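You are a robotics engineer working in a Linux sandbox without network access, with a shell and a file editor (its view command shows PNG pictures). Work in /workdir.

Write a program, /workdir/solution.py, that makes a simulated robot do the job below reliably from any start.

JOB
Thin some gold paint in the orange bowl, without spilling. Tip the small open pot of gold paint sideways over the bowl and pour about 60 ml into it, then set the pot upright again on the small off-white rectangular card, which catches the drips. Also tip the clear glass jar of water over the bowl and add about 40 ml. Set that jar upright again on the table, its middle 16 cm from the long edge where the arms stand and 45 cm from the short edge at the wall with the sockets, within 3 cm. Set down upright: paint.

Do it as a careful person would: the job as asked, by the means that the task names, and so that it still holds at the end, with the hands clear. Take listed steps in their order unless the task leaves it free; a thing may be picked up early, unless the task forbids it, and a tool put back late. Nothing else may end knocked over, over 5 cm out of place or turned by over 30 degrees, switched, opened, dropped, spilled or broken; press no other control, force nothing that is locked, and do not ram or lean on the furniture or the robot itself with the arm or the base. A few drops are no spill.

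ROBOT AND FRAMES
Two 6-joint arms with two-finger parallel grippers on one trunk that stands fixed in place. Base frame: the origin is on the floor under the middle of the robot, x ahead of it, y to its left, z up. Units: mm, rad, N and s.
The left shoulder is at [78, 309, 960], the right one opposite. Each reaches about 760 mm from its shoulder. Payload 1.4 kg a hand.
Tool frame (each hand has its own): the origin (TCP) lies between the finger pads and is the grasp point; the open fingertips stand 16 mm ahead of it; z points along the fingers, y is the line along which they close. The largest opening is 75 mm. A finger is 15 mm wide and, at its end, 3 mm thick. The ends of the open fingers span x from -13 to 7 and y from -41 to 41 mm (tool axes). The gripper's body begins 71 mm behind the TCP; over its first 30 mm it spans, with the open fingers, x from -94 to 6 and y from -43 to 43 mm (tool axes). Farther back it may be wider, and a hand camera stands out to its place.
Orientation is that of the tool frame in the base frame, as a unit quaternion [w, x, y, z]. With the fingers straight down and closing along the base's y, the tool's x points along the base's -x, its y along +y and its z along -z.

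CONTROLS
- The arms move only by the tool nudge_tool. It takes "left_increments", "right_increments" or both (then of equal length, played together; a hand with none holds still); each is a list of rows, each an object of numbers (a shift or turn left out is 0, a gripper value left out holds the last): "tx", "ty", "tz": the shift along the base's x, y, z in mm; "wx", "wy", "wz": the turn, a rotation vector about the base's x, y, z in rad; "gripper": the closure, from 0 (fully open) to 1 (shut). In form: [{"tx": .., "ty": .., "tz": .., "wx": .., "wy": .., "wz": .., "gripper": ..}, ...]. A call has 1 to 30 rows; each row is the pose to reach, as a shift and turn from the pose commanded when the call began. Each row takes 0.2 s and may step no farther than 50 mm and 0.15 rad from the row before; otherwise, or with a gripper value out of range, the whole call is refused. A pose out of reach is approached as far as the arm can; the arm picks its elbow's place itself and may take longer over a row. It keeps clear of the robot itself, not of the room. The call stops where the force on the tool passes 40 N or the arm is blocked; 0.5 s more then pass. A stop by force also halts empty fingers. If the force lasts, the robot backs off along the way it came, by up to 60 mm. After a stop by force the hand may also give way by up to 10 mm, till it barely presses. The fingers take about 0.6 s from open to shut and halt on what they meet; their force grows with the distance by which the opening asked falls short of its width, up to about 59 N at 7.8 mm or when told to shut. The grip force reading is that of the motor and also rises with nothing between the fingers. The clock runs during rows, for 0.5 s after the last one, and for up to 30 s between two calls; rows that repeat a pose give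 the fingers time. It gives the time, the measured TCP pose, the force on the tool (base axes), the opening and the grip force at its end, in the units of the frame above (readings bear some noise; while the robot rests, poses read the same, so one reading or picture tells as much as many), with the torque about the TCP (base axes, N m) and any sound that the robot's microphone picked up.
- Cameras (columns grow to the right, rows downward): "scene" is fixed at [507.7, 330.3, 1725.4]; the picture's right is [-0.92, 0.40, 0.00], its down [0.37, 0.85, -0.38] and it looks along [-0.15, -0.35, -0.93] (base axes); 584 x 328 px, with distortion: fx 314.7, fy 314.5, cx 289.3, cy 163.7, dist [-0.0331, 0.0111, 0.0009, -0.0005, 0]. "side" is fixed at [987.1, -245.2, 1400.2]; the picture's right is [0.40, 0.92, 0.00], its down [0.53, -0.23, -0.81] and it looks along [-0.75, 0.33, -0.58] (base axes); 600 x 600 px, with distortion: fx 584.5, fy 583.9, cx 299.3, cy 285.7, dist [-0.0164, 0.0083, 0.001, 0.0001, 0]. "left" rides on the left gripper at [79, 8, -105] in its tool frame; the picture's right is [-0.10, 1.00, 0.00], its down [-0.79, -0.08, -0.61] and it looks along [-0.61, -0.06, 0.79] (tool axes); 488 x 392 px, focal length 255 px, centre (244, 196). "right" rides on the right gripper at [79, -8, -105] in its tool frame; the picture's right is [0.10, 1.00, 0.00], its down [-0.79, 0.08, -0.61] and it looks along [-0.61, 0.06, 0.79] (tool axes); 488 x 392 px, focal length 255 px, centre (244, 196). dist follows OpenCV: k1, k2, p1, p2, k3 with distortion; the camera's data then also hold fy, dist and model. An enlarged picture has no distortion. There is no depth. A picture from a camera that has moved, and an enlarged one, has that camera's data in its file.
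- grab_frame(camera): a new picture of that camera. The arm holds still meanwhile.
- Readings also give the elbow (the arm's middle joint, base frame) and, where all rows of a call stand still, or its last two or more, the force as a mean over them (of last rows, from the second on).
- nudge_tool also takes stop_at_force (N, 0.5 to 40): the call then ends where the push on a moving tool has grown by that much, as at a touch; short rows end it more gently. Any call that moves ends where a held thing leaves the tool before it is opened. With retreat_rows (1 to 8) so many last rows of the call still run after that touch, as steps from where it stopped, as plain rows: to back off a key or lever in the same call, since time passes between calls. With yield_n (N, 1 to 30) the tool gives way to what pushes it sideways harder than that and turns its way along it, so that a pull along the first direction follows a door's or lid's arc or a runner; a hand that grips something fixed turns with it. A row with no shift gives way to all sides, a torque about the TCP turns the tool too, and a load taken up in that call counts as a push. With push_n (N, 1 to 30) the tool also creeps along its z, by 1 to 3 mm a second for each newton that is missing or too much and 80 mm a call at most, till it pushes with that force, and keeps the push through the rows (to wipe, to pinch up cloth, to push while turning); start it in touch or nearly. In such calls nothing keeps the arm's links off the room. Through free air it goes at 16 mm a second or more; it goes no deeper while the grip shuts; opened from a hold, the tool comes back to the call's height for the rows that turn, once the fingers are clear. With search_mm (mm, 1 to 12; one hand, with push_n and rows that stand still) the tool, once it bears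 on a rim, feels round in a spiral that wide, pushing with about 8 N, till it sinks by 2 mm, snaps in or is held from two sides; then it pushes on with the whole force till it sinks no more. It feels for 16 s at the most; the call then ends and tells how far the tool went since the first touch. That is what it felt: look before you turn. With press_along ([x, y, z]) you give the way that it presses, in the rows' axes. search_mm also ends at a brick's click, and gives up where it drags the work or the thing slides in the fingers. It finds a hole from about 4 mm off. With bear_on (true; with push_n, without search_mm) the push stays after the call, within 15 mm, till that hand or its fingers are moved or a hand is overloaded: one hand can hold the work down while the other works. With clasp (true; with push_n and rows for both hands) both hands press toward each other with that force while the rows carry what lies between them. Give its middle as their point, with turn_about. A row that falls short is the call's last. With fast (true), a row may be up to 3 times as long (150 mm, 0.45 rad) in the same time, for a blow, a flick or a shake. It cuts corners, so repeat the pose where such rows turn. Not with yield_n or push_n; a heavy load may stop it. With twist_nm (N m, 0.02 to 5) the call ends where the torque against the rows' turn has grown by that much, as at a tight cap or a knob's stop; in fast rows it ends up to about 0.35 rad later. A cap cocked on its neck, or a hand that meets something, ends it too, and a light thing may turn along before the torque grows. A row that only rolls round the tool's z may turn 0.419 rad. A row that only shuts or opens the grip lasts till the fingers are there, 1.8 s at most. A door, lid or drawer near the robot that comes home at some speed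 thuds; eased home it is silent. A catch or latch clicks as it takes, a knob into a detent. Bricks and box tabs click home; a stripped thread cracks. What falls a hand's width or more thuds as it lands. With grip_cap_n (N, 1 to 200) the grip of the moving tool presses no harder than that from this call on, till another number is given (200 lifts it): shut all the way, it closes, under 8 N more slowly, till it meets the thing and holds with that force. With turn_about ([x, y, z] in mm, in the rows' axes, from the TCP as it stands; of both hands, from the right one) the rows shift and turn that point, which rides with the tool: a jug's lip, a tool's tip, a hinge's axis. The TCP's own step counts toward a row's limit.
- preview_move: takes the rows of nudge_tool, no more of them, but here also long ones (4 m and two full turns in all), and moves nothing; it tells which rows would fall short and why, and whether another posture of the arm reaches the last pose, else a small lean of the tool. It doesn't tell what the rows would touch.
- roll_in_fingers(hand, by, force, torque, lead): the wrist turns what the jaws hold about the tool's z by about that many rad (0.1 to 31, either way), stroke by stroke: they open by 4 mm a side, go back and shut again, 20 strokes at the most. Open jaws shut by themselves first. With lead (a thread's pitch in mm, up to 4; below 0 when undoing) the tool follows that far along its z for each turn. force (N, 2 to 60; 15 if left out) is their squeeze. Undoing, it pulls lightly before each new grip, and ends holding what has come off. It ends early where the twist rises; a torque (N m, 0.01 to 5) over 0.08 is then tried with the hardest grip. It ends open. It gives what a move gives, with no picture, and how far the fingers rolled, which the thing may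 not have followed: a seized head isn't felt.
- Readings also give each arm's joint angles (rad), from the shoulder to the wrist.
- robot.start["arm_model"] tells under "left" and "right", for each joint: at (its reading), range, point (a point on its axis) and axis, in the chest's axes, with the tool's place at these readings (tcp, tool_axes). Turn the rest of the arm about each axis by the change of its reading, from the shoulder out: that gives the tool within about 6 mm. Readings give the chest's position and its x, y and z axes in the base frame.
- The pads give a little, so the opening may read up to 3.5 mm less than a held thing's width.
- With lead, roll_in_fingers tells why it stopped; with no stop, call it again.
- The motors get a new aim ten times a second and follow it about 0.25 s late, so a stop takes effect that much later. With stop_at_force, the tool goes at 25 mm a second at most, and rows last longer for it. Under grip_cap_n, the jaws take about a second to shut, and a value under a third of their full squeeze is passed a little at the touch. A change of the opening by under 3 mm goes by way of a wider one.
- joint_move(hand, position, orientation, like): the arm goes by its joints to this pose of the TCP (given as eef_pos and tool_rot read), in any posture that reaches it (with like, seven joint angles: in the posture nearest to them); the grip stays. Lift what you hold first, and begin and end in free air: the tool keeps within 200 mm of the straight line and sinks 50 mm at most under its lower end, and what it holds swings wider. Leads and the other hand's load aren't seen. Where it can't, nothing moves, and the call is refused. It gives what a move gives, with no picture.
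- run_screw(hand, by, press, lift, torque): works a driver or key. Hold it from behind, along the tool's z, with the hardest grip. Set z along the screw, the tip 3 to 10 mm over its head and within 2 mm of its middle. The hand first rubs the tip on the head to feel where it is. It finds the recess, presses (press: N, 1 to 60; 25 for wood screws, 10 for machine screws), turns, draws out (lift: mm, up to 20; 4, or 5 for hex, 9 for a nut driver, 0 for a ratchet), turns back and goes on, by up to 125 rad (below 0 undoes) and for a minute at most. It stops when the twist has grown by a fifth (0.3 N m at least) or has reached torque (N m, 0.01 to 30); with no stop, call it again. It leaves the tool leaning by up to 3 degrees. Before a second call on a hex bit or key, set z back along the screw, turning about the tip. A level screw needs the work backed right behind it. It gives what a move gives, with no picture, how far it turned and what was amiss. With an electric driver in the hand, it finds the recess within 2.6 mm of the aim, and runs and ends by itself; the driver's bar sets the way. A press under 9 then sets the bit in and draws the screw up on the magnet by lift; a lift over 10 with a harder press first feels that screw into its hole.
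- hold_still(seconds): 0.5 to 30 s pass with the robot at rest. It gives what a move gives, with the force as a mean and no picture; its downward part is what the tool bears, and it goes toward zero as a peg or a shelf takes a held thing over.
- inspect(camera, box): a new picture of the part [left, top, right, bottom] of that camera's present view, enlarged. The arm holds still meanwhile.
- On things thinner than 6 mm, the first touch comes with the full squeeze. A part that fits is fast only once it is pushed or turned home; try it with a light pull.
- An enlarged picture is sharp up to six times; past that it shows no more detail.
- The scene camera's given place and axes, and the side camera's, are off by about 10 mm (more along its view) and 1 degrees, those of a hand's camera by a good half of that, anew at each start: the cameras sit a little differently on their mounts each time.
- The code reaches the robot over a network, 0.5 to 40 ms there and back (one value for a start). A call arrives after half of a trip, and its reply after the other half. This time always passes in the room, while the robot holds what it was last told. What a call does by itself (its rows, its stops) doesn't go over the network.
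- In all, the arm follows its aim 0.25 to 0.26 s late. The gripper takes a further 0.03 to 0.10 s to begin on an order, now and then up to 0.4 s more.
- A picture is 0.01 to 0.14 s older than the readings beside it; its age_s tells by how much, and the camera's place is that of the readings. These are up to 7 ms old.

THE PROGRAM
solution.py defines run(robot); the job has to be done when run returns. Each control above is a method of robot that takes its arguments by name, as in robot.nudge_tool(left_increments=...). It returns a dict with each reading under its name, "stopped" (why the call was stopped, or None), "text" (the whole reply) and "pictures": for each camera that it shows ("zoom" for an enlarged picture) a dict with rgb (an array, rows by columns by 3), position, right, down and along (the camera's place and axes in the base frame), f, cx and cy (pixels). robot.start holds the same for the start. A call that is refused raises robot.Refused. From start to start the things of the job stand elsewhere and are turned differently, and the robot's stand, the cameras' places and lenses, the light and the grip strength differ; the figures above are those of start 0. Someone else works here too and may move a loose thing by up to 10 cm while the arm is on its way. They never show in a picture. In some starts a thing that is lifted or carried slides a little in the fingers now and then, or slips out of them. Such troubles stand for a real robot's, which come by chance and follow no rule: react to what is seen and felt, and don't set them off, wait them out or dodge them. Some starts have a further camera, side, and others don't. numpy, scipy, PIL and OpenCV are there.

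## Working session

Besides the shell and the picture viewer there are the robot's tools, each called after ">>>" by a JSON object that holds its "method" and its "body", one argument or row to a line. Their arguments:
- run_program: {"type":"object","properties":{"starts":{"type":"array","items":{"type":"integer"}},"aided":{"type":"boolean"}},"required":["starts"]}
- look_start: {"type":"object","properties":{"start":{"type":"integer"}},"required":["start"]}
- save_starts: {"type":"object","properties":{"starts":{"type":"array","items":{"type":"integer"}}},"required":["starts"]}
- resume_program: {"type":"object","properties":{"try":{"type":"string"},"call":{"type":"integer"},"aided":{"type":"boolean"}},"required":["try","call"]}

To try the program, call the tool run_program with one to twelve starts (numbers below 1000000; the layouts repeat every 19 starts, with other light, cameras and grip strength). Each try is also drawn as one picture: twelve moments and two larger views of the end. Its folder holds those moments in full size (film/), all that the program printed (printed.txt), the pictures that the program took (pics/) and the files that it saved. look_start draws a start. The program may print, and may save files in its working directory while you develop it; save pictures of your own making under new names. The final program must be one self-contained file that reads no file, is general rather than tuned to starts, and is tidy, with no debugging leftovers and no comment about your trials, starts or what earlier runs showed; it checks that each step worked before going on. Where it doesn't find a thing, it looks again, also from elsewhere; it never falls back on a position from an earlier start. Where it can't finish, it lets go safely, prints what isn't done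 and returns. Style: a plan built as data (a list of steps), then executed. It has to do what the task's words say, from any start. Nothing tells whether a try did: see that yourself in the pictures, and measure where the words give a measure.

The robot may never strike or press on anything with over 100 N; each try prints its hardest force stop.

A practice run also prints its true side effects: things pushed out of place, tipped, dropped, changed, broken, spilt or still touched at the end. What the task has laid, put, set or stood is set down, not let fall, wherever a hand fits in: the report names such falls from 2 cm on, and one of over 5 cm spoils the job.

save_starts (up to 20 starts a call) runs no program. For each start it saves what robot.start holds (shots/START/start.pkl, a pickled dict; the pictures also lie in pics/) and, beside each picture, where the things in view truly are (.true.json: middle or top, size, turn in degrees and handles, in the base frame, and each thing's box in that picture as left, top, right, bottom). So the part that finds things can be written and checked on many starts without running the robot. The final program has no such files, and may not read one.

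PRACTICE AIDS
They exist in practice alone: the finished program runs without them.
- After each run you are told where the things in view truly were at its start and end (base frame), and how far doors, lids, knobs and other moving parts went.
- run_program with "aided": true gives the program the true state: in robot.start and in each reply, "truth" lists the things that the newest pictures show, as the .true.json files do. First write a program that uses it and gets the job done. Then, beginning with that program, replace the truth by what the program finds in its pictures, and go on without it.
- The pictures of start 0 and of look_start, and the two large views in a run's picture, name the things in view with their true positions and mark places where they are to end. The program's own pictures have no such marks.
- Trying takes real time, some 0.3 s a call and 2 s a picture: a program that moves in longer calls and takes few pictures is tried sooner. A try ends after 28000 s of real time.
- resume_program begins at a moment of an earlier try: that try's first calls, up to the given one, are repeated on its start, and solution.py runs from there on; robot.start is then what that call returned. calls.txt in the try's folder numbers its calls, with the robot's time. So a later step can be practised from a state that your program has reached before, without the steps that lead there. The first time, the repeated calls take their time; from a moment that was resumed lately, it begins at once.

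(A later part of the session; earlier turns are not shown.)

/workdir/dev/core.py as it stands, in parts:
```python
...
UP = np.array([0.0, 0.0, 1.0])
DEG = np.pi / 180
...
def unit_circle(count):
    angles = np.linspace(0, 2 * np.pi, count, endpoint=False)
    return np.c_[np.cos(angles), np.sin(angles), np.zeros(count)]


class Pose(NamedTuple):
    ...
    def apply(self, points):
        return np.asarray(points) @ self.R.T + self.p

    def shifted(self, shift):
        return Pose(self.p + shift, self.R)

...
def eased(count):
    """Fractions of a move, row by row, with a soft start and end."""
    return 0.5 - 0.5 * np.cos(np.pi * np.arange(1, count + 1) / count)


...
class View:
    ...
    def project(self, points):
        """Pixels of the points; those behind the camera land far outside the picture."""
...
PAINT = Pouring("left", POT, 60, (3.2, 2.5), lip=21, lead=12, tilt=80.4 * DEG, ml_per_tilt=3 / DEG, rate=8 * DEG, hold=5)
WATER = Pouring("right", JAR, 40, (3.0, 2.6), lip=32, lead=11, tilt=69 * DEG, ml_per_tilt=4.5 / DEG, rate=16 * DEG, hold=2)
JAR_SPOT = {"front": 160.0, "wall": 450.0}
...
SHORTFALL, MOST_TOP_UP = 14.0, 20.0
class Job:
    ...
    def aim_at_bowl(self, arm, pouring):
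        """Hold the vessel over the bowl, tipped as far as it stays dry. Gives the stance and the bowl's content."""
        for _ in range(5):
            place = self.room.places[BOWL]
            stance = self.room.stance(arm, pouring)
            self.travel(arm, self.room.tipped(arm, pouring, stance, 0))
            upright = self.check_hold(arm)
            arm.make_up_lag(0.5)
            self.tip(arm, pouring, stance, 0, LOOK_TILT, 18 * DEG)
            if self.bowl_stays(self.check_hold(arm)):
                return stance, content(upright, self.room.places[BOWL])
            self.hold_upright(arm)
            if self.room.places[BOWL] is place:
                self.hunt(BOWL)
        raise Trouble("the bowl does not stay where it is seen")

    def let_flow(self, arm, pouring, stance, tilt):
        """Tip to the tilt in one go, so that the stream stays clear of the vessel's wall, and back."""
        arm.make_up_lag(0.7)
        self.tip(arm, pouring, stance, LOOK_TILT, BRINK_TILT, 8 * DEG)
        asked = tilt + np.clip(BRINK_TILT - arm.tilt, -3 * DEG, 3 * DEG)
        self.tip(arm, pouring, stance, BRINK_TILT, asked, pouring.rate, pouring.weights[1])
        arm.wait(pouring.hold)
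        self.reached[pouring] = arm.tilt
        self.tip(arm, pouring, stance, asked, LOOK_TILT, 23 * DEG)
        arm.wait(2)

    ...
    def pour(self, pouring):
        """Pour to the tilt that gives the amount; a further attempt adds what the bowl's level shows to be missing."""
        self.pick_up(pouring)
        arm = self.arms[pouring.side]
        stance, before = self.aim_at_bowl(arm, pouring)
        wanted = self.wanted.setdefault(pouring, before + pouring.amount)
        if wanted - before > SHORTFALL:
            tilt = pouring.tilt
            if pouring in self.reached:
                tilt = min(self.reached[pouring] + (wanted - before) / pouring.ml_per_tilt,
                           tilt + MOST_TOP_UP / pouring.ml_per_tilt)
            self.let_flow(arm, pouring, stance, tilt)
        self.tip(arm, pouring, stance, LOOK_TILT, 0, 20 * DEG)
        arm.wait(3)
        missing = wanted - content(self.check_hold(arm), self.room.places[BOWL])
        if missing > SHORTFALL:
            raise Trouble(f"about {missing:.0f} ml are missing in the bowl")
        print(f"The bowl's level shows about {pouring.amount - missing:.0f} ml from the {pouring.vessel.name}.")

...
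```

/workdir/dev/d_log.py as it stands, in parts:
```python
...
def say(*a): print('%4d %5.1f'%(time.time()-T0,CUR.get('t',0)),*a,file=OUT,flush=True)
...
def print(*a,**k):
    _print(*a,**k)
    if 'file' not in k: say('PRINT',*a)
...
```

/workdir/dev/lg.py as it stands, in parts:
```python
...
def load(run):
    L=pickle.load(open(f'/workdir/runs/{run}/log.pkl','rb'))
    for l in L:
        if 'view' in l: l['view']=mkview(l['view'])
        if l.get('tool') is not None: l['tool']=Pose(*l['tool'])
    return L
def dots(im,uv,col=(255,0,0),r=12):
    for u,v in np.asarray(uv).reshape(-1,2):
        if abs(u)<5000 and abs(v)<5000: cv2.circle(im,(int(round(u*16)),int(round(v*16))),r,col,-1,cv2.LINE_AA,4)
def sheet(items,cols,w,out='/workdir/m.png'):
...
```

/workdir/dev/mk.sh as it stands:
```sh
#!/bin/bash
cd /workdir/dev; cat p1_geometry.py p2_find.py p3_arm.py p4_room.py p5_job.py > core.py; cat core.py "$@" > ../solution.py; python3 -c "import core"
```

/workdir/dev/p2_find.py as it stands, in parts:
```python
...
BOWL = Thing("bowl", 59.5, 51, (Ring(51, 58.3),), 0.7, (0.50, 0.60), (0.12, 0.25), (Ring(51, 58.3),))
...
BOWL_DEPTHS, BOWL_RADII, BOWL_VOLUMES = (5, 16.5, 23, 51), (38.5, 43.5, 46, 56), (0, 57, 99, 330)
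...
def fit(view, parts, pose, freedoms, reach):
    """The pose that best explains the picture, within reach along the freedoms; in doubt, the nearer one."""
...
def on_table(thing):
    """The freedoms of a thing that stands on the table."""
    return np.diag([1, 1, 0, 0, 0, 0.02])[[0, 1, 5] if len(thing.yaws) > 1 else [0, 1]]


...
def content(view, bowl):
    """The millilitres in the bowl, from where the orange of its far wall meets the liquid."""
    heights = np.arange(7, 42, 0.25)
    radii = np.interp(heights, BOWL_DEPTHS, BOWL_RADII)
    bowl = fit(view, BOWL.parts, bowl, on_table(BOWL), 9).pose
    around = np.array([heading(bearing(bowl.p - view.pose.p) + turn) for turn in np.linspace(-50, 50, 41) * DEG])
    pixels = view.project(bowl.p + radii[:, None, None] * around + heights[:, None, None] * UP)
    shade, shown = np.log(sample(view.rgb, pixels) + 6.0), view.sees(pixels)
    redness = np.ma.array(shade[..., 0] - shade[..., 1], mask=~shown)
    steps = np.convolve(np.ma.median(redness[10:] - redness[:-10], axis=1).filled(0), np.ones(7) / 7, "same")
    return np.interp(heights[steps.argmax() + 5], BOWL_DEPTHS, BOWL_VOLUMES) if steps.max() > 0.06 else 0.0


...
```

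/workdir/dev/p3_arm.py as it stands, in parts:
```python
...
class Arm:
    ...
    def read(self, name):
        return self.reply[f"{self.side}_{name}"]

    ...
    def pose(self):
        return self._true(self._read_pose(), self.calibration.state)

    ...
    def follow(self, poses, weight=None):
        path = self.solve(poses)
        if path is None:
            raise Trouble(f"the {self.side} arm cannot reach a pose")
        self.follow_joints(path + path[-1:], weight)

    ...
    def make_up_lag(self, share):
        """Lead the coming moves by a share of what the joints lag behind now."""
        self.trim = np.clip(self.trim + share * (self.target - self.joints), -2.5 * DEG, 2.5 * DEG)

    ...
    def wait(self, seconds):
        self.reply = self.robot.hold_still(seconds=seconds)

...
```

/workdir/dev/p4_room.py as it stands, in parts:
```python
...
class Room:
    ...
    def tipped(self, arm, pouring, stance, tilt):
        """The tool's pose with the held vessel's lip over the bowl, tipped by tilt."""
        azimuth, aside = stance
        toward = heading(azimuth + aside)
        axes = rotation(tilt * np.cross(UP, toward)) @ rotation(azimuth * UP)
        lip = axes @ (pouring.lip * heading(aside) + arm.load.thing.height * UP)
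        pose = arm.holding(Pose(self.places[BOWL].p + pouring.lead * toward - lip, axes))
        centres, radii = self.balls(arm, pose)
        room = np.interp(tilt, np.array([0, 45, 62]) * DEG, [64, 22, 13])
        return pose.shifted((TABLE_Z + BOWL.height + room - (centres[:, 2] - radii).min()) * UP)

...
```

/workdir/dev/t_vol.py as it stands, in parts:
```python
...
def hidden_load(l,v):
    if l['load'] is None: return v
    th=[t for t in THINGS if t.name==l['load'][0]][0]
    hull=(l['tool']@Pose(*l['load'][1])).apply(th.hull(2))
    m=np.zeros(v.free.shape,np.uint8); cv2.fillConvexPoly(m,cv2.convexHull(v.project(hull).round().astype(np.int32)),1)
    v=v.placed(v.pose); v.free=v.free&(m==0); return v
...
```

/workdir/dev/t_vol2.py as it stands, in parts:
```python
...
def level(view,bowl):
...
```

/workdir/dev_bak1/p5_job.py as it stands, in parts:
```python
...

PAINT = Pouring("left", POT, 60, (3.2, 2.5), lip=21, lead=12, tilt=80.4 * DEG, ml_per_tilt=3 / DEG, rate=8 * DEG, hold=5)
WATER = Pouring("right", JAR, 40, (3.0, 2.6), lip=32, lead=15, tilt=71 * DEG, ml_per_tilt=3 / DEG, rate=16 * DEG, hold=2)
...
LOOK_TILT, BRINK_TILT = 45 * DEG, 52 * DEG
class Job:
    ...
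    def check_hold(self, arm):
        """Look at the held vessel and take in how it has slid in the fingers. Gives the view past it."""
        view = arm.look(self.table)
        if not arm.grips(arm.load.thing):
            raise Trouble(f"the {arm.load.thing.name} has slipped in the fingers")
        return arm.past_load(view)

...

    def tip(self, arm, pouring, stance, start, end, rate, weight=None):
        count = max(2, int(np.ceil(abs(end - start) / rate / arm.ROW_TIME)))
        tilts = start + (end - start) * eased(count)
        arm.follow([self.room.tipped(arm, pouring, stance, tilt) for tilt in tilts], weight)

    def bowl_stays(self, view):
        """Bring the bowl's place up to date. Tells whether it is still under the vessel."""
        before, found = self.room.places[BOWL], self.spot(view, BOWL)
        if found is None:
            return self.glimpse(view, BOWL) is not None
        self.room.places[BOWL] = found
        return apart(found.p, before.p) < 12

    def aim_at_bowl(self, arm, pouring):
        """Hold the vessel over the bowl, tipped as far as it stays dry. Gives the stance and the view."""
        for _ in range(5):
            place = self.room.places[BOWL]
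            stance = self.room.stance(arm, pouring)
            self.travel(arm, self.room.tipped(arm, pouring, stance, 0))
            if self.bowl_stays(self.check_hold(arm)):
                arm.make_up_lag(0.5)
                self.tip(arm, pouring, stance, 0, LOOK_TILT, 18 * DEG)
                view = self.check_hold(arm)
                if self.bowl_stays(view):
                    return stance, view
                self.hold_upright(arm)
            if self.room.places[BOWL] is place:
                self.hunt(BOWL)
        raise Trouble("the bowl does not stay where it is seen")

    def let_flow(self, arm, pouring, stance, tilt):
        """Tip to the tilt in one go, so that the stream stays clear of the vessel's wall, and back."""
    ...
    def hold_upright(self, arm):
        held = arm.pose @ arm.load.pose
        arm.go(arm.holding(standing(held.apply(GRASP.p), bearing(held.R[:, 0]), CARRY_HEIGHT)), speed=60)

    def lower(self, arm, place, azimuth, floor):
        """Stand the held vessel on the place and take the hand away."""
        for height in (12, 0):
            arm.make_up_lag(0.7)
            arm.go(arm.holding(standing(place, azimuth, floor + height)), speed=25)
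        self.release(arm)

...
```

```bash
cd /workdir/runs && grep -E "POURED|HUNT|CONTENT|stance" 013_*/log.txt | cut -c10-100 | awk '{$2="";$3=""; printf "%s;", $0} END{print ""}' | sed 's/\/log.txt://g'; for s in 79 83 94; do echo $s; grep -E "look .*ves" 013_start$s/log.txt | head -9 | cut -c12-150 | sed -E 's/ [a-z_>]+ [0-9]+ True//'; done; sed -n '/pour>pour>aim_at_bowl/,/set_down>locate/p' 013_start79/log.txt | grep -E "move|grip|fit (spot|glim)" | head -26 | cut -c6-150
```

```text
76   stance [-26. 90.] radial -26;76   CONTENT 0.0;76   POURED paint pot asked 80.4 got 80.5;76   CONTENT 0.0;79   stance [-43.7 90. ] radial -44;79   CONTENT 0.0;79   POURED paint pot asked 76.0 got 76.1;79   CONTENT 48.3;79   stance [-0.6 90. ] radial 11;79   CONTENT 0.0;79   POURED water jar asked 69.0 got 69.0;79   CONTENT 0.0;83   stance [-36.6 90. ] radial -37;83   CONTENT 0.0;83   POURED paint pot asked 76.0 got 76.7;83   CONTENT 0.0;84   stance [-42.8 -90. ] radial -55;84   CONTENT 0.0;84   POURED paint pot asked 80.4 got 80.6;84   CONTENT 71.5;84   stance [ 51.8 -90. ] radial 16;84   CONTENT 0.0;84   POURED water jar asked 69.0 got 68.7;84   CONTENT 0.0;88   stance [-44.5 -78. ] radial -20;88   CONTENT 0.0;88   POURED paint pot asked 84.0 got 84.2;88   CONTENT 0.0;94   stance [-31.9 -90. ] radial -32;94   CONTENT 0.0;94   POURED paint pot asked 84.0 got 84.0;94   CONTENT 79.6;94   stance [ 9.1 -90. ] radial 9;94   CONTENT 0.0;94   POURED water jar asked 71.0 got 71.0;94   CONTENT 0.0;
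79
look 9 gap 58.9 ves [501.2 102.  792.8] 0.0 [([504.0, 87.0, 793.0], 0)]
look 10 gap 58.9 ves [497.6 105.  865.1] 1.4 [([500.0, 90.0, 865.0], 1)]
look 11 gap 58.9 ves [ 506.  -137.4  915. ] 0.2 [([506.0, -153.0, 915.0], 1)]
look 12 gap 58.0 ves [ 492.1 -159.2  881.3] 43.8 [([492.0, -173.0, 882.0], 43)]
look 13 gap 58.0 ves [ 507.3 -141.   893.8] 1.6 [([507.0, -155.0, 894.0], 1)]
look 14 gap 57.5 ves [476.6 272.8 872.7] 0.6 [([477.0, 258.0, 874.0], 1)]
look 15 gap 57.5 ves [537.  268.5 828.3] 0.7 [([537.0, 253.0, 826.0], 2)]
look 22 gap 69.8 ves [ 380.9 -230.6  794.5] 0.1 [([381.0, -244.0, 795.0], 0)]
look 30 gap 69.7 ves [ 389.4 -232.6  794.8] 0.0 [([389.0, -246.0, 795.0], 0)]
83
look 9 gap 57.4 ves [504.5 -29.7 792.8] 0.0 [([514.0, -25.0, 793.0], 0)]
look 10 gap 57.4 ves [501.4 -27.2 862.1] 1.4 [([510.0, -22.0, 863.0], 1)]
look 11 gap 57.4 ves [498.2 -36.  900.8] 0.7 [([507.0, -31.0, 903.0], 1)]
look 12 gap 57.4 ves [486.3 -60.4 887.9] 44.0 [([495.0, -57.0, 889.0], 44)]
look 13 gap 57.0 ves [497.5 -35.9 894.5] 1.5 [([507.0, -31.0, 896.0], 3)]
look 14 gap 57.2 ves [401.7 211.7 874.1] 0.4 [([407.0, 219.0, 875.0], 7)]
look 15 gap 57.2 ves [458.3 197.8 826. ] 0.6 [([464.0, 206.0, 825.0], 7)]
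look 21 gap 57.6 ves [481.1 200.5 793. ] 0.0 [([485.0, 209.0, 795.0], 0)]
look 22 gap 57.6 ves [480.  200.1 870.9] 0.2 [([484.0, 209.0, 875.0], 0)]
94
look 9 gap 57.9 ves [445.1  42.4 793. ] 0.0 [([458.0, 46.0, 793.0], 0)]
look 10 gap 57.9 ves [442.   44.4 865.3] 1.2 [([454.0, 48.0, 867.0], 1)]
look 11 gap 57.9 ves [590.9 -21.9 915.4] 0.5 [([606.0, -22.0, 918.0], 1)]
look 12 gap 57.9 ves [607.9   0.2 884.3] 44.1 [([625.0, 2.0, 886.0], 44)]
look 13 gap 57.4 ves [590.7 -22.2 892. ] 1.5 [([606.0, -22.0, 894.0], 1)]
look 14 gap 57.4 ves [475.8 292.8 872.5] 0.4 [([492.0, 302.0, 875.0], 1)]
look 15 gap 57.4 ves [538.5 295.8 831. ] 0.4 [([556.0, 305.0, 832.0], 1)]
look 22 gap 71.0 ves [ 394.9 -245.9  795. ] 0.0 [([404.0, -246.0, 795.0], 0)]
look 23 gap 71.0 ves [ 388.7 -246.6  867.6] 1.6 [([397.0, -246.0, 869.0], 2)]
 99.9   move l 14 [ 494. -158.  884.] err [ 2.  -1.1  7.3] lat -5.0 [ 0.3 -1.3  0.2] F [0.5, -0.6, -0.6] 58.0
 99.9   fit spot ['bowl'] 21 [ 0.  -1.8  0. ] 0.96
102.6   move l 6 [ 493. -160.  873.] err [ 1.9 -0.2  2.5] lat -1.4 [ 0.4 -0.3  0.1] F [-2.2, 1.4, 0.4] 58.0
106.7   move l 17 [ 492. -160.  879.] err [ 0.3 -1.1  2.2] lat -2.3 [-0.  -0.6  0.1] F [0.5, -1.0, -0.3] 58.0
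114.4   move l 8 [ 491. -154.  855.] err [ -1.3   4.  -22. ] lat 17.5 [ 0.6  2.3 -0. ] F [2.9, -1.9, -3.4] 58.0
120.2   move l 13 [ 507. -142.  896.] err [ -0.8   0.5 -14.3] lat 0.3 [-0.1  1.7  0.3] F [2.9, -3.2, -1.5] 58.0
130.7   move l 21 [475. 274. 873.] err [-0.9 -1.6 -2.3] lat -1.6 [ 0.   0.8 -0. ] F [2.5, -2.1, -2.5] 57.5
130.7   fit glimpse ['card'] 21 [-2.5  0.8  0. ] 0.87
135.6   move l 5 [537. 269. 831.] err [-3.7 -2.1  2.9] lat -2.5 [-0.1  0.5 -0. ] F [-3.9, 0.2, 0.5] 57.5
138.7   move l 6 [543. 270. 815.] err [ 1.6 -1.4  3.8] lat -1.3 [-0.2 -0.   0. ] F [-3.2, -0.7, 0.5] 57.5
140.2   move l 5 [546. 271. 805.] err [4.8 0.5 6.3] lat 0.7 [-0.2 -0.8  0.2] F [0.2, 0.7, 1.4] 57.5
141.6   move l 4 [546. 271. 805.] err [5.5 0.5 6.5] lat 0.7 [-0.3 -1.6  0.2] F [2.0, 0.3, 3.5] 57.5
142.9   grip 0.0 75.1 0.1 [545.3 271.1 804.2]
145.7   move l 11 [491. 275. 852.] err [ 2.4 -0.2 -1.4] lat 0.0 [-0.  -0.1 -0.2] F [4.0, -0.6, -1.6] 75.1
149.0   move l 12 [479. 269. 942.] err [0.5 1.9 2.1] lat 1.9 [ 0.2 -0.7 -0.3] F [-5.4, 0.3, -1.2] 75.1
254.7   move r 14 [ 390. -275.  880.] err [1.  3.3 1.5] lat 1.6 [ 1.4 -0.3  0.6] F [-1.0, -0.1, -1.0] 69.7
258.4   move r 6 [ 389. -278.  873.] err [-0.1 -0.1 -1.6] lat 1.1 [ 0.3  0.1 -0. ] F [0.1, -0.2, -1.0] 69.7
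260.4   move r 7 [ 390. -276.  868.] err [1.  1.  0.1] lat 0.4 [ 0.4 -0.5  0.3] F [0.1, 0.7, 0.3] 69.7
264.9   move r 7 [ 386. -279.  875.] err [-3.3 -1.  -4.1] lat 1.6 [-1.3  0.4 -0.3] F [0.8, 0.3, -5.4] 69.6
270.6   move r 13 [ 388. -257.  902.] err [-1.7 -2.9 -6.5] lat -3.4 [-1.5  0.8 -0.4] F [2.6, 0.4, -4.6] 69.6
278.8   move r 10 [ 478. -262.  825.] err [-2.5 -0.3  1.7] lat 1.2 [-0.4  0.3 -0.6] F [-3.0, 1.2, -1.5] 69.6
281.7   move r 5 [ 482. -261.  807.] err [ 2.  -0.6  2. ] lat -1.6 [-0.  -0.1 -0.3] F [-0.4, 0.4, -0.7] 69.6
283.1   move r 4 [ 483. -261.  796.] err [ 2.5 -0.   3.3] lat -1.5 [-0.  -0.4  0. ] F [-3.5, 1.1, 0.9] 69.6
284.4   move r 4 [ 482. -260.  796.] err [1.4 1.2 2.3] lat 0.2 [ 0.3 -0.5  0.2] F [-4.0, 1.3, 1.8] 69.6
285.8   grip 0.0 74.8 0.1 [ 482. -261.  795.]
288.6   move r 11 [ 440. -295.  843.] err [ 2.5 -0.3 -1.6] lat -1.7 [ 0.  -0.2 -0.4] F [3.6, -0.1, -1.0] 74.8
```

```bash
cd /workdir/runs && for s in 013_start94 012_start64 012_start70 013_start76; do echo $s; grep -B9 -A3 -m1 "set_down>locate" $s/log.txt | grep -vE "fit check" | cut -c6-165; done; grep -h -A1 POURED 013*/log.txt | grep -v POURED | grep move | cut -c6-100;  grep -h -B1 POURED 013*/log.txt | grep move | cut -c6-100
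```

```text
013_start94
135.0   move l 5 [539. 295. 833.] err [-2.5 -0.5  4.8] lat -0.7 [-0.2 -0.2 -0.1] F [-4.9, 1.0, 0.4] 57.4
135.0 look 15 set_down>check_hold 12 True gap 57.4 ves [538.5 295.8 831. ] 0.4 [([556.0, 305.0, 832.0], 1)]
138.4   move l 6 [542. 296. 813.] err [1.3 0.4 3.7] lat 0.4 [-0.3 -0.2  0. ] F [-2.7, 0.5, -0.2] 57.4
139.9   move l 5 [545. 296. 803.] err [4.8 0.9 4.6] lat 0.9 [-0.  -0.8  0.1] F [-1.9, -0.1, 1.1] 57.4
141.3   move l 4 [543. 296. 797.] err [ 2.1  0.9 -1.3] lat 0.9 [ 0.2 -0.2  0.2] F [-0.5, 1.5, 2.3] 57.4
143.1   grip 0.0 74.8 0.0 [543.  296.9 797.4]
145.9   move l 11 [490. 297. 845.] err [ 2.4 -0.5 -2.4] lat -0.4 [-0.  -0.   0.2] F [3.5, -0.1, -2.1] 74.8
149.1   move l 12 [473. 290. 942.] err [-1.5  1.3  2.9] lat 1.2 [-0.3 -0.4  0.1] F [-5.2, 1.3, -2.1] 74.8
149.1 look 16 set_down>locate>look_down 13 True gap 74.8
149.1   fit spot ['paint pot'] 21 [ 2.  -0.6  0. ] 0.72
149.1   fit spot ['card'] 21 [-1.5  0.8  0. ] 0.64
156.8   move l 17 [ 234.  505. 1019.] err [ 3.4  2.1 -1.1] lat -1.2 [ 0.2 -0.2 -0.2] F [2.1, 2.3, 0.9] 74.8
012_start64
129.9   fit glimpse ['card'] 21 [-2.4  2.8  0. ] 0.76
135.1   move l 5 [462. 203. 831.] err [-4.3  0.5  1.6] lat -0.6 [-0.1  0.6 -0.3] F [-2.4, -0.5, 1.2] 57.4
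135.1 look 16 set_down>check_hold 13 True gap 57.4 ves [460.7 202.9 827.8] 0.5 [([463.0, 205.0, 828.0], 4)]
138.5   move l 6 [467. 202. 813.] err [ 1.  -0.8  1.3] lat -0.5 [-0.   0.1 -0.1] F [-1.4, 0.4, -0.3] 57.4
139.8   move l 4 [469. 201. 803.] err [ 4.  -1.4  3.5] lat -0.3 [-0.1 -0.4 -0.1] F [0.8, 0.5, -0.7] 57.4
141.1   move l 4 [468. 201. 800.] err [ 2.9 -0.4  1. ] lat 0.3 [-0.  -0.7  0.1] F [-0.5, 1.0, 3.7] 57.4
142.9   grip 0.0 74.8 0.1 [468.3 201.5 800.6]
145.7   move l 11 [416. 214. 850.] err [ 3.4 -0.3  0.2] lat 0.6 [-0.2 -0.3  0.1] F [3.6, -1.3, -2.2] 74.8
148.8   move l 12 [400. 211. 940.] err [-0.2  1.4  0.3] lat 1.3 [-0.  -0.2 -0.1] F [-3.3, 2.2, -1.2] 74.8
148.8 look 17 set_down>locate>look_down 14 True gap 74.8
148.8   fit spot ['paint pot'] 21 [ 5.8 -1.1  0. ] 0.69
148.8   fit spot ['card'] 21 [ 0.2 -0.1  0. ] 0.63
156.5   move l 17 [ 230.  503. 1015.] err [-0.1 -0.4 -4.9] lat -0.1 [-0.4  0.4 -0.2] F [-0.2, -0.2, -1.9] 74.8
012_start70
170.1   fit glimpse ['card'] 21 [-14.2   0.8   0. ] 0.38
175.7   move l 5 [523. 240. 830.] err [-4.  -0.2  1.3] lat -0.8 [-0.   0.5  0.1] F [-5.5, 1.6, 0.5] 57.2
175.7 look 18 set_down>check_hold 14 True gap 57.2 ves [520.8 239.8 827.3] 0.5 [([527.0, 240.0, 828.0], 0)]
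179.1   move l 5 [528. 240. 814.] err [ 1.7 -0.2  4.5] lat 0.0 [-0.2 -0.2  0.1] F [-1.7, 0.4, 0.2] 57.2
180.7   move l 5 [530. 240. 801.] err [ 4.  -0.1  1.4] lat 0.4 [-0.  -0.7 -0.1] F [0.9, -0.7, -0.6] 57.2
182.0   move l 4 [529. 240. 797.] err [ 2.   0.5 -1.2] lat 0.7 [ 0.1 -0.3 -0. ] F [-0.6, -0.7, 1.7] 57.2
183.3   grip 0.0 74.3 0.1 [528.9 240.  797.6]
186.1   move l 11 [476. 247. 845.] err [ 2.7  0.1 -2.5] lat 0.5 [ 0.1 -0.1  0. ] F [3.7, -0.2, -1.5] 74.3
189.3   move l 12 [458. 244. 943.] err [-1.   1.8  3. ] lat 1.6 [ 0.1 -0.7 -0. ] F [-2.1, 1.2, -0.2] 74.3
189.3 look 19 set_down>locate>look_down 15 True gap 74.3
189.3   fit spot ['paint pot'] 21 [ 3.4 -1.3  0. ] 0.73
189.3   fit spot ['card'] 21 [-3.7 -0.2  0. ] 0.73
198.1   move l 18 [ 231.  504. 1018.] err [ 0.5  0.9 -2.6] lat 0.3 [-0.2  0.2  0. ] F [1.6, -0.2, -0.4] 74.3
013_start76
129.5   move l 5 [530. 282. 832.] err [-3.7 -0.2  3.9] lat -0.1 [ 0.1  0.3 -0. ] F [-4.2, 0.3, 0.2] 58.5
129.5 look 15 set_down>check_hold 12 True gap 58.5 ves [528.8 281.6 829.5] 0.4 [([531.0, 269.0, 830.0], 1)]
132.7   move l 6 [535. 281. 812.] err [2.2 0.  2.9] lat 0.0 [ 0.  -0.2  0.1] F [-3.3, -0.5, 0.3] 58.5
134.1   move l 4 [536. 281. 801.] err [ 2.7 -0.8  2.6] lat -0.8 [ 0.  -0.6 -0. ] F [-0.8, -0.2, -0.6] 58.5
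135.6   move l 4 [534. 282. 797.] err [ 0.5 -0.1 -1.6] lat -0.1 [-0.  -0.1 -0. ] F [0.4, -0.4, 3.0] 58.5
136.9   grip 0.0 75.2 0.0 [533.8 281.4 797. ]
139.8   move l 11 [480. 283. 845.] err [ 3.  -0.5 -1.2] lat -0.6 [ 0.1 -0.1 -0.3] F [3.1, -0.5, -1.4] 75.2
142.9   move l 12 [464. 279. 942.] err [-1.7  2.7  1.4] lat 2.7 [ 0.4 -0.1 -0. ] F [-4.6, 1.6, -1.2] 75.2
142.9 look 16 set_down>locate>look_down 13 True gap 75.2
142.9   fit spot ['paint pot'] 21 [ 1.3 -1.3  0. ] 0.53
142.9   fit spot ['card'] 21 [-0.9 -1.9  0. ] 0.72
150.4   move l 17 [ 233.  504. 1020.] err [ 2.5  1.2 -0.4] lat -1.3 [ 0.2  0.3 -0.1] F [2.4, 1.1, 1.5] 75.2
116.9   move l 13 [500.  76. 899.] err [ -1.    0.6 -11.7] lat 0.2 [-0.4  1.   0. ] F [-1.1, 0.
120.2   move l 13 [ 507. -142.  896.] err [ -0.8   0.5 -14.3] lat 0.3 [-0.1  1.7  0.3] F [2.9, 
270.6   move r 13 [ 388. -257.  902.] err [-1.7 -2.9 -6.5] lat -3.4 [-1.5  0.8 -0.4] F [2.6, 0.
115.8   move l 13 [498. -37. 897.] err [ -1.5   0.8 -13.2] lat -0.3 [-0.3  1.5  0.3] F [1.4, -0
117.8   move l 13 [330. -64. 909.] err [ 3.1 -2.1 -1.3] lat 0.6 [ 0.6 -1.1  0. ] F [2.0, -3.9, 
210.3   move r 13 [ 303. -213.  909.] err [-2.2  0.3  0.6] lat 1.9 [1.  1.7 0.5] F [2.4, -1.1, 
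118.2   move l 13 [494. 147. 908.] err [ 0.1 -0.6 -1. ] lat -0.4 [ 1.1 -1.  -0.1] F [-4.5, -0.3
120.7   move l 13 [591. -21. 895.] err [ -0.3  -1.1 -15.8] lat -0.7 [1.5 0.1 0.1] F [1.2, -1.0,
215.7   move r 13 [ 392. -224.  904.] err [-1.3  2.1 -5.1] lat 2.1 [ 1.2  0.5 -0.1] F [1.3, -0.
111.2   move l 9 [488.  56. 868.] err [-2.8  1.3 -9.2] lat 6.7 [-0.6  1.2 -0.3] F [0.0, -0.1, -
114.4   move l 8 [ 491. -154.  855.] err [ -1.3   4.  -22. ] lat 17.5 [ 0.6  2.3 -0. ] F [2.9, 
264.9   move r 7 [ 386. -279.  875.] err [-3.3 -1.  -4.1] lat 1.6 [-1.3  0.4 -0.3] F [0.8, 0.3,
110.0   move l 8 [484. -53. 863.] err [ -2.1   3.3 -13.2] lat 10.3 [0.2 1.6 0.2] F [-0.2, 0.4, 
112.1   move l 9 [341. -45. 874.] err [-1.   1.2 -3.3] lat -2.4 [ 1.  -0.9  0.2] F [0.1, 0.6, -
204.6   move r 7 [ 291. -199.  880.] err [ 3.6 -0.1  0.9] lat -1.4 [ 0.8 -0.1 -0.2] F [2.1, -2.
112.5   move l 10 [504. 167. 867.] err [-2.5 -0.3 -8.9] lat -7.8 [ 1.2  0.5 -0.4] F [0.3, -0.3,
115.0   move l 10 [602.  -1. 863.] err [ -0.9   0.3 -12.5] lat -8.8 [ 1.2 -0.1  0.5] F [-0.5, 0
209.9   move r 7 [ 387. -203.  876.] err [-3.1 -0.5 -4.3] lat -3.3 [ 1.   0.7 -0.1] F [1.6, -0.
```

```bash
cd /workdir/dev && cat > t_vol3.py <<'E'
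from lg import *
from t_vol import hidden_load
from t_vol2 import level
import sys
items=[]
for a in sys.argv[1:]:
    run,i=a.split(':'); l=load(run)[int(i)]; v=hidden_load(l,l['view']); p=Pose(*l['places']['bowl']); s=fit(v,BOWL.parts,p,on_table(BOWL),9)
    h,c=level(v,s.pose); print(a,(s.pose.p-p.p).round(1),round(s.score,2),h,round(level(v,p)[0],1),(v.pose.p-p.p).round())
    im=v.rgb.copy(); dots(im,v.project(s.pose.apply(58.3*unit_circle(40)+51*UP)),(0,255,255)); dots(im,v.project(s.pose.apply(np.interp(h,BOWL_DEPTHS,BOWL_RADII)*unit_circle(30)+h*UP)),(0,0,255))
    items.append((a,im[:230]))
sheet(items,3,488)
E
python3 t_vol3.py 013_start79:13 013_start84:13 013_start94:13 013_start79:12 013_start84:12 013_start94:12
```

```text
013_start79:13 [-1.5 -0.9  0. ] 0.78 14.75 14.5 [-94.  87. 155.]
013_start84:13 [ 1.5 -1.1  0. ] 0.59 18.75 20.0 [-81.  94. 168.]
013_start94:13 [3.2 0.9 0. ] 0.52 20.0 20.8 [-90.  76. 155.]
013_start79:12 [ 0.  -1.8  0. ] 0.96 9.0 9.0 [-105.   71.  132.]
013_start84:12 [ 0.6 -1.   0. ] 0.88 11.0 12.2 [-73. 105. 141.]
013_start94:12 [-1.8  0.6  0. ] 0.79 14.75 12.8 [-81.  91. 148.]
```

View /workdir/m.png

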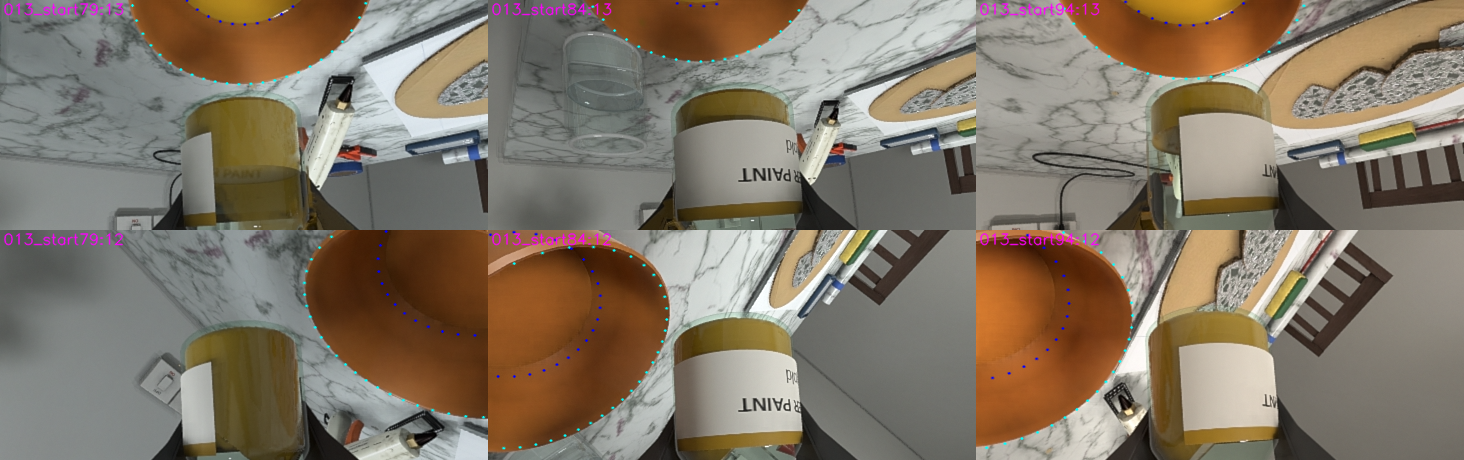

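```bash
cd /workdir/dev && cat > ed.py <<'E'
def sub(f,pairs):
    s=open(f).read()
    for a,b in pairs:
        assert s.count(a)==1,(f,a,s.count(a)); s=s.replace(a,b)
    open(f,'w').write(s)
E
python3 - <<'E'
from ed import sub
sub('p4_room.py',[("[64, 22, 13]","[35, 22, 15]")])
sub('p2_find.py',[('''    steps = np.convolve(np.ma.median(redness[10:] - redness[:-10], axis=1).filled(0), np.ones(7) / 7, "same")
''','''    rises = redness[10:] - redness[:-10]
    steps = np.convolve(np.ma.median(rises, axis=1).filled(0) * (rises.count(1) > 9), np.ones(7) / 7, "same")
''')])
sub('p5_job.py',[('''    def tip(self, arm, pouring, stance, start, end, rate, weight=None):
        count = max(2, int(np.ceil(abs(end - start) / rate / arm.ROW_TIME)))
        tilts = start + (end - start) * eased(count)
        arm.follow([self.room.tipped(arm, pouring, stance, tilt) for tilt in tilts], weight)
''','''    def tip(self, arm, pouring, stance, start, end, rate, weight=None, rise=0.0):
        count = max(2, int(np.ceil(abs(end - start) / rate / arm.ROW_TIME)))
        rows = zip(start + (end - start) * eased(count), np.linspace(0, rise, count + 1)[1:])
        arm.follow([self.room.tipped(arm, pouring, stance, tilt).shifted(lift * UP) for tilt, lift in rows], weight)
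'''),
("asked, LOOK_TILT, 23 * DEG)","asked, LOOK_TILT, 23 * DEG, rise=25)"),
('''            upright = self.check_hold(arm)
''','''            self.check_hold(arm)
'''),
('''            if self.bowl_stays(self.check_hold(arm)):
                return stance, content(upright, self.room.places[BOWL])
''','''            view = self.check_hold(arm)
            if self.bowl_stays(view):
                return stance, content(view, self.room.places[BOWL])
'''),
('''        if wanted - before > SHORTFALL:
            tilt = pouring.tilt
            if pouring in self.reached:
                tilt = min(self.reached[pouring] + (wanted - before) / pouring.ml_per_tilt,
                           tilt + MOST_TOP_UP / pouring.ml_per_tilt)
            self.let_flow(arm, pouring, stance, tilt)
        self.tip(arm, pouring, stance, LOOK_TILT, 0, 20 * DEG)
        arm.wait(3)
        missing = wanted - content(self.check_hold(arm), self.room.places[BOWL])
''','''        missing = wanted - before
        if missing > SHORTFALL:
            tilt = pouring.tilt
            if pouring in self.reached:
                tilt = min(self.reached[pouring] + missing / pouring.ml_per_tilt, tilt + MOST_TOP_UP / pouring.ml_per_tilt)
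            self.let_flow(arm, pouring, stance, tilt)
            missing = wanted - content(self.check_hold(arm), self.room.places[BOWL])
        self.hold_upright(arm)
        arm.wait(3)
'''),
("tilt=80.4 * DEG, ml_per_tilt=3 / DEG","tilt=81.2 * DEG, ml_per_tilt=2.6 / DEG"),
("tilt=69 * DEG","tilt=68.6 * DEG"),
('''        for height in (12, 0):
            arm.make_up_lag(0.7)
''','''        for height, lag_share in ((12, 0.3), (0, 0.6)):
            arm.make_up_lag(lag_share)
''')])
E
cat > x_content.py <<'E'
_content=content
def content(view,bowl):
    r=_content(view,bowl); say('  CONTENT %.1f'%r); return r
E
./mk.sh d_log.py x_content.py; python3 -c "print([n%19 for n in (96,98,99,100,101,103,105,106)])"
```

```text
[1, 3, 4, 5, 6, 8, 10, 11]
```

>>> {"method": "run_program", "body": {
  "starts": [96,98,99,100,101,103,105,106],
  "aided": true
}}

```text
start 96: the program ran to its end; ended at 246 s after 97 calls; force stops 0; side effects: none; picture: runs/014_start96/film.png
truly, at the start (base frame, mm): poster paint jar middle [568.0, 73.0, 793.0], turned 158.0 degrees; bead bowl middle [535.0, -65.0, 775.0], turned 96.0 degrees; cardboard gift tag middle [574.0, 214.0, 751.0], turned 110.0 degrees; rinsing jar middle [410.0, -217.0, 795.0], turned 32.0 degrees; craft table front top [495.0, 70.0, 750.0], turned -90.0 degrees; lid middle [430.0, 220.0, 757.0], turned -90.0 degrees
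truly, at the end (base frame, mm): poster paint jar middle [580.0, 211.0, 795.0], turned -176.0 degrees; bead bowl middle [535.0, -65.0, 775.0], turned 96.0 degrees; cardboard gift tag middle [574.0, 214.0, 751.0], turned 110.0 degrees; rinsing jar middle [529.0, -234.0, 795.0], turned 17.0 degrees; craft table front top [495.0, 70.0, 750.0], turned -90.0 degrees; lid middle [430.0, 220.0, 757.0], turned -90.0 degrees
truly, parts that move: socket switch turns from 0 (shut) to 16 (open) degrees: 0 at the start, 0 to 0 on the way, 0 at the end; glue gun trigger turns from 0 (shut) to 16 (open) degrees: -0 at the start, -0 to -0 on the way, -0 at the end; glue gun stand turns from 0 (shut) to 135 (open) degrees: -0 at the start, -0 to -0 on the way, -0 at the end; glue gun switch slides from 0 (shut) to 9 (open) mm: -0 at the start, -0 to -0 on the way, -0 at the end
The bowl's level shows about 73 ml from the paint pot.
The bowl's level shows about 45 ml from the water jar.
Done.

start 98: the program ran to its end; ended at 243 s after 97 calls; force stops 0; side effects: none; picture: runs/014_start98/film.png
truly, at the start (base frame, mm): poster paint jar middle [504.0, 88.0, 793.0], turned 29.0 degrees; bead bowl middle [514.0, -149.0, 775.0], turned 27.0 degrees; cardboard gift tag middle [543.0, 256.0, 751.0], turned 110.0 degrees; rinsing jar middle [382.0, -245.0, 795.0], turned -88.0 degrees; craft table front top [445.0, 20.0, 750.0], turned -90.0 degrees; lid middle [380.0, 170.0, 757.0], turned -90.0 degrees
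truly, at the end (base frame, mm): poster paint jar middle [544.0, 253.0, 795.0], turned 44.0 degrees; bead bowl middle [514.0, -149.0, 775.0], turned 27.0 degrees; cardboard gift tag middle [543.0, 256.0, 751.0], turned 110.0 degrees; rinsing jar middle [482.0, -279.0, 795.0], turned -101.0 degrees; craft table front top [445.0, 20.0, 750.0], turned -90.0 degrees
truly, parts that move: glue gun trigger turns from 0 (shut) to 16 (open) degrees: -0 at the start, -0 to -0 on the way, -0 at the end; glue gun stand turns from 0 (shut) to 135 (open) degrees: -0 at the start, -0 to -0 on the way, -0 at the end; socket switch turns from 0 (shut) to 16 (open) degrees: 0 at the start, 0 to 0 on the way, 0 at the end; glue gun switch slides from 0 (shut) to 9 (open) mm: -0 at the start, -0 to -0 on the way, -0 at the end
The bowl's level shows about 60 ml from the paint pot.
The bowl's level shows about 42 ml from the water jar.
Done.

start 99: the program ran to its end; ended at 279 s after 115 calls; force stops 0; side effects: none; picture: runs/014_start99/film.png
truly, at the start (base frame, mm): poster paint jar middle [394.0, 49.0, 793.0], turned 51.0 degrees; bead bowl middle [472.0, -87.0, 775.0], turned 14.0 degrees; cardboard gift tag middle [505.0, 191.0, 751.0], turned 114.0 degrees; rinsing jar middle [367.0, -307.0, 795.0], turned -168.0 degrees; craft table front top [445.0, 20.0, 750.0], turned -90.0 degrees; lid middle [380.0, 170.0, 757.0], turned -90.0 degrees; glue gun stand middle [693.0, -193.0, 766.0], turned to -0.0 degrees (shut 0.0, open 135.0)
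truly, at the end (base frame, mm): poster paint jar middle [510.0, 190.0, 795.0], turned 91.0 degrees; bead bowl middle [472.0, -87.0, 775.0], turned 14.0 degrees; cardboard gift tag middle [505.0, 191.0, 751.0], turned 114.0 degrees; rinsing jar middle [477.0, -278.0, 795.0], turned -124.0 degrees; craft table front top [445.0, 20.0, 750.0], turned -90.0 degrees
truly, parts that move: glue gun stand turns from 0 (shut) to 135 (open) degrees: -0 at the start, -0 to -0 on the way, -0 at the end; socket switch turns from 0 (shut) to 16 (open) degrees: 0 at the start, 0 to 0 on the way, 0 at the end; glue gun trigger turns from 0 (shut) to 16 (open) degrees: -0 at the start, -0 to -0 on the way, -0 at the end; glue gun switch slides from 0 (shut) to 9 (open) mm: -0 at the start, -0 to -0 on the way, -0 at the end
Trouble in the step 'pick up the paint pot': the left arm stopped short: stopped in row 8 (left hand): the held thing left the tool; the commanded pose is now the measured one.
The bowl's level shows about 68 ml from the paint pot.
The bowl's level shows about 39 ml from the water jar.
Done.

start 100: the program ran to its end; ended at 162 s after 71 calls; force stops 0; side effects: none; picture: runs/014_start100/film.png
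truly, at the start (base frame, mm): poster paint jar middle [450.0, 100.0, 793.0], turned -90.0 degrees; bead bowl middle [433.0, -28.0, 775.0], turned -59.0 degrees; cardboard gift tag middle [438.0, 299.0, 751.0], turned 66.0 degrees; rinsing jar middle [357.0, -315.0, 795.0], turned 80.0 degrees; craft table front top [395.0, 70.0, 750.0], turned -90.0 degrees; lid middle [330.0, 220.0, 757.0], turned -90.0 degrees; glue gun stand middle [643.0, -143.0, 766.0], turned to -0.0 degrees (shut 0.0, open 135.0); loaded glue stick middle [703.0, -237.0, 868.0], turned 124.0 degrees; glue gun middle [681.0, -204.0, 778.0], turned 124.0 degrees
truly, at the end (base frame, mm): poster paint jar middle [439.0, -26.0, 797.0], turned -69.0 degrees; bead bowl middle [431.0, -22.0, 775.0], turned -59.0 degrees; cardboard gift tag middle [438.0, 299.0, 751.0], turned 66.0 degrees; rinsing jar middle [357.0, -315.0, 795.0], turned 80.0 degrees; craft table front top [395.0, 70.0, 750.0], turned -90.0 degrees; lid middle [330.0, 220.0, 757.0], turned -90.0 degrees; socket switch middle [602.0, -658.0, 920.0], turned to 0.0 degrees (shut 0.0, open 16.0)
truly, parts that move: glue gun stand turns from 0 (shut) to 135 (open) degrees: -0 at the start, -0 to -0 on the way, -0 at the end; socket switch turns from 0 (shut) to 16 (open) degrees: 0 at the start, 0 to 0 on the way, 0 at the end; glue gun switch slides from 0 (shut) to 9 (open) mm: -0 at the start, -0 to -0 on the way, -0 at the end; glue gun trigger turns from 0 (shut) to 16 (open) degrees: -0 at the start, -0 to -0 on the way, -0 at the end
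Trouble in the step 'pick up the paint pot': the left arm stopped short: stopped in row 8 (left hand): the held thing left the tool; the commanded pose is now the measured one.
Trouble in the step 'pour 60 ml of paint into the bowl': the left arm stopped short: stopped in row 9 (left hand): the held thing left the tool; the commanded pose is now the measured one.
Trouble in the step 'pour 60 ml of paint into the bowl': the left arm has no room.
Trouble in the step 'pour 60 ml of paint into the bowl': the left arm has no room.
Trouble in the step 'pour 60 ml of paint into the bowl': the left arm has no room.
Not done: pour 60 ml of paint into the bowl; set the paint pot on the card; take the left hand away; find the bowl for the water; pick up the water jar; pour 40 ml of water into the bowl; set the water jar on its spot; take the right hand away.

start 101: the program ran to its end; ended at 246 s after 97 calls; force stops 0; side effects: spilled 5 ml or g; something was spilt; picture: runs/014_start101/film.png
truly, at the start (base frame, mm): poster paint jar middle [517.0, 79.0, 793.0], turned 90.0 degrees; bead bowl middle [487.0, -78.0, 775.0], turned 52.0 degrees; cardboard gift tag middle [467.0, 225.0, 751.0], turned -46.0 degrees; rinsing jar middle [358.0, -275.0, 795.0], turned 144.0 degrees; craft table front top [395.0, 70.0, 750.0], turned -90.0 degrees; lid middle [330.0, 220.0, 757.0], turned -90.0 degrees; glue gun stand middle [643.0, -143.0, 766.0], turned to -0.0 degrees (shut 0.0, open 135.0); plain cardboard petal middle [604.0, 575.0, 751.0], turned -76.0 degrees; glue gun middle [681.0, -204.0, 778.0], turned 124.0 degrees
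truly, at the end (base frame, mm): poster paint jar middle [467.0, 225.0, 795.0], turned 115.0 degrees; bead bowl middle [487.0, -78.0, 775.0], turned 52.0 degrees; cardboard gift tag middle [467.0, 225.0, 751.0], turned -46.0 degrees; rinsing jar middle [431.0, -234.0, 795.0], turned 108.0 degrees; craft table front top [395.0, 70.0, 750.0], turned -90.0 degrees; socket switch middle [602.0, -658.0, 920.0], turned to 0.0 degrees (shut 0.0, open 16.0); lid middle [330.0, 220.0, 757.0], turned -90.0 degrees
truly, parts that move: glue gun stand turns from 0 (shut) to 135 (open) degrees: -0 at the start, -0 to -0 on the way, -0 at the end; socket switch turns from 0 (shut) to 16 (open) degrees: 0 at the start, 0 to 0 on the way, 0 at the end; glue gun switch slides from 0 (shut) to 9 (open) mm: -0 at the start, -0 to -0 on the way, -0 at the end; glue gun trigger turns from 0 (shut) to 16 (open) degrees: -0 at the start, -0 to -0 on the way, -0 at the end
The bowl's level shows about 59 ml from the paint pot.
The bowl's level shows about 31 ml from the water jar.
Done.

start 103: the program ran to its end; ended at 241 s after 96 calls; force stops 0; side effects: none; picture: runs/014_start103/film.png
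truly, at the start (base frame, mm): poster paint jar middle [471.0, 97.0, 793.0], turned -179.0 degrees; bead bowl middle [325.0, -58.0, 775.0], turned -77.0 degrees; cardboard gift tag middle [448.0, 259.0, 751.0], turned 61.0 degrees; rinsing jar middle [329.0, -213.0, 795.0], turned 155.0 degrees; craft table front top [395.0, 70.0, 750.0], turned -90.0 degrees; lid middle [330.0, 220.0, 757.0], turned -90.0 degrees; glue gun stand middle [643.0, -143.0, 766.0], turned to -0.0 degrees (shut 0.0, open 135.0); plain cardboard petal middle [604.0, 575.0, 751.0], turned -76.0 degrees; loaded glue stick middle [703.0, -237.0, 868.0], turned 124.0 degrees
truly, at the end (base frame, mm): poster paint jar middle [448.0, 258.0, 795.0], turned -169.0 degrees; bead bowl middle [325.0, -58.0, 775.0], turned -77.0 degrees; cardboard gift tag middle [448.0, 259.0, 751.0], turned 61.0 degrees; rinsing jar middle [431.0, -234.0, 795.0], turned 115.0 degrees; craft table front top [395.0, 70.0, 750.0], turned -90.0 degrees; lid middle [330.0, 220.0, 757.0], turned -90.0 degrees; socket switch middle [602.0, -658.0, 920.0], turned to 0.0 degrees (shut 0.0, open 16.0)
truly, parts that move: glue gun stand turns from 0 (shut) to 135 (open) degrees: -0 at the start, -0 to -0 on the way, -0 at the end; socket switch turns from 0 (shut) to 16 (open) degrees: 0 at the start, 0 to 0 on the way, 0 at the end; glue gun trigger turns from 0 (shut) to 16 (open) degrees: -0 at the start, -0 to -0 on the way, -0 at the end; glue gun switch slides from 0 (shut) to 9 (open) mm: -0 at the start, -0 to -0 on the way, -0 at the end
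The bowl's level shows about 60 ml from the paint pot.
The bowl's level shows about 33 ml from the water jar.
Done.

start 105: the program ran to its end; ended at 244 s after 97 calls; force stops 0; side effects: none; picture: runs/014_start105/film.png
truly, at the start (base frame, mm): poster paint jar middle [490.0, 86.0, 793.0], turned -13.0 degrees; bead bowl middle [455.0, -57.0, 775.0], turned 94.0 degrees; cardboard gift tag middle [523.0, 226.0, 751.0], turned 65.0 degrees; rinsing jar middle [415.0, -302.0, 795.0], turned 11.0 degrees; craft table front top [445.0, 70.0, 750.0], turned -90.0 degrees; lid middle [380.0, 220.0, 757.0], turned -90.0 degrees
truly, at the end (base frame, mm): poster paint jar middle [525.0, 222.0, 795.0], turned 11.0 degrees; bead bowl middle [455.0, -57.0, 775.0], turned 94.0 degrees; cardboard gift tag middle [523.0, 226.0, 751.0], turned 65.0 degrees; rinsing jar middle [480.0, -236.0, 795.0], turned -4.0 degrees; craft table front top [445.0, 70.0, 750.0], turned -90.0 degrees; lid middle [380.0, 220.0, 757.0], turned -90.0 degrees; socket switch middle [652.0, -658.0, 920.0], turned to 0.0 degrees (shut 0.0, open 16.0)
truly, parts that move: socket switch turns from 0 (shut) to 16 (open) degrees: 0 at the start, 0 to 0 on the way, 0 at the end; glue gun trigger turns from 0 (shut) to 16 (open) degrees: -0 at the start, -0 to -0 on the way, -0 at the end; glue gun stand turns from 0 (shut) to 135 (open) degrees: -0 at the start, -0 to -0 on the way, -0 at the end; glue gun switch slides from 0 (shut) to 9 (open) mm: -0 at the start, -0 to -0 on the way, -0 at the end
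The bowl's level shows about 65 ml from the paint pot.
The bowl's level shows about 53 ml from the water jar.
Done.

start 106: the program ran to its end; ended at 247 s after 97 calls; force stops 0; side effects: none; picture: runs/014_start106/film.png
truly, at the start (base frame, mm): poster paint jar middle [434.0, 92.0, 793.0], turned -142.0 degrees; bead bowl middle [482.0, -56.0, 775.0], turned 152.0 degrees; cardboard gift tag middle [429.0, 326.0, 751.0], turned -114.0 degrees; rinsing jar middle [326.0, -276.0, 795.0], turned -68.0 degrees; craft table front top [395.0, 70.0, 750.0], turned -90.0 degrees; lid middle [330.0, 220.0, 757.0], turned -90.0 degrees; glue gun stand middle [643.0, -143.0, 766.0], turned to -0.0 degrees (shut 0.0, open 135.0); loaded glue stick middle [703.0, -237.0, 868.0], turned 124.0 degrees; glue gun middle [681.0, -204.0, 778.0], turned 124.0 degrees; plain cardboard petal middle [604.0, 575.0, 751.0], turned -76.0 degrees; glue gun trigger middle [689.0, -217.0, 794.0], turned to -0.0 degrees (shut 0.0, open 16.0)
truly, at the end (base frame, mm): poster paint jar middle [429.0, 327.0, 795.0], turned -101.0 degrees; bead bowl middle [482.0, -56.0, 775.0], turned 152.0 degrees; cardboard gift tag middle [429.0, 326.0, 751.0], turned -114.0 degrees; rinsing jar middle [433.0, -235.0, 795.0], turned -110.0 degrees; craft table front top [395.0, 70.0, 750.0], turned -90.0 degrees; lid middle [330.0, 220.0, 757.0], turned -90.0 degrees; socket switch middle [602.0, -658.0, 920.0], turned to 0.0 degrees (shut 0.0, open 16.0)
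truly, parts that move: glue gun stand turns from 0 (shut) to 135 (open) degrees: -0 at the start, -0 to -0 on the way, -0 at the end; glue gun trigger turns from 0 (shut) to 16 (open) degrees: -0 at the start, -0 to -0 on the way, -0 at the end; socket switch turns from 0 (shut) to 16 (open) degrees: 0 at the start, 0 to 0 on the way, 0 at the end; glue gun switch slides from 0 (shut) to 9 (open) mm: -0 at the start, -0 to -0 on the way, -0 at the end
The bowl's level shows about 62 ml from the paint pot.
The bowl's level shows about 41 ml from the water jar.
Done.
```

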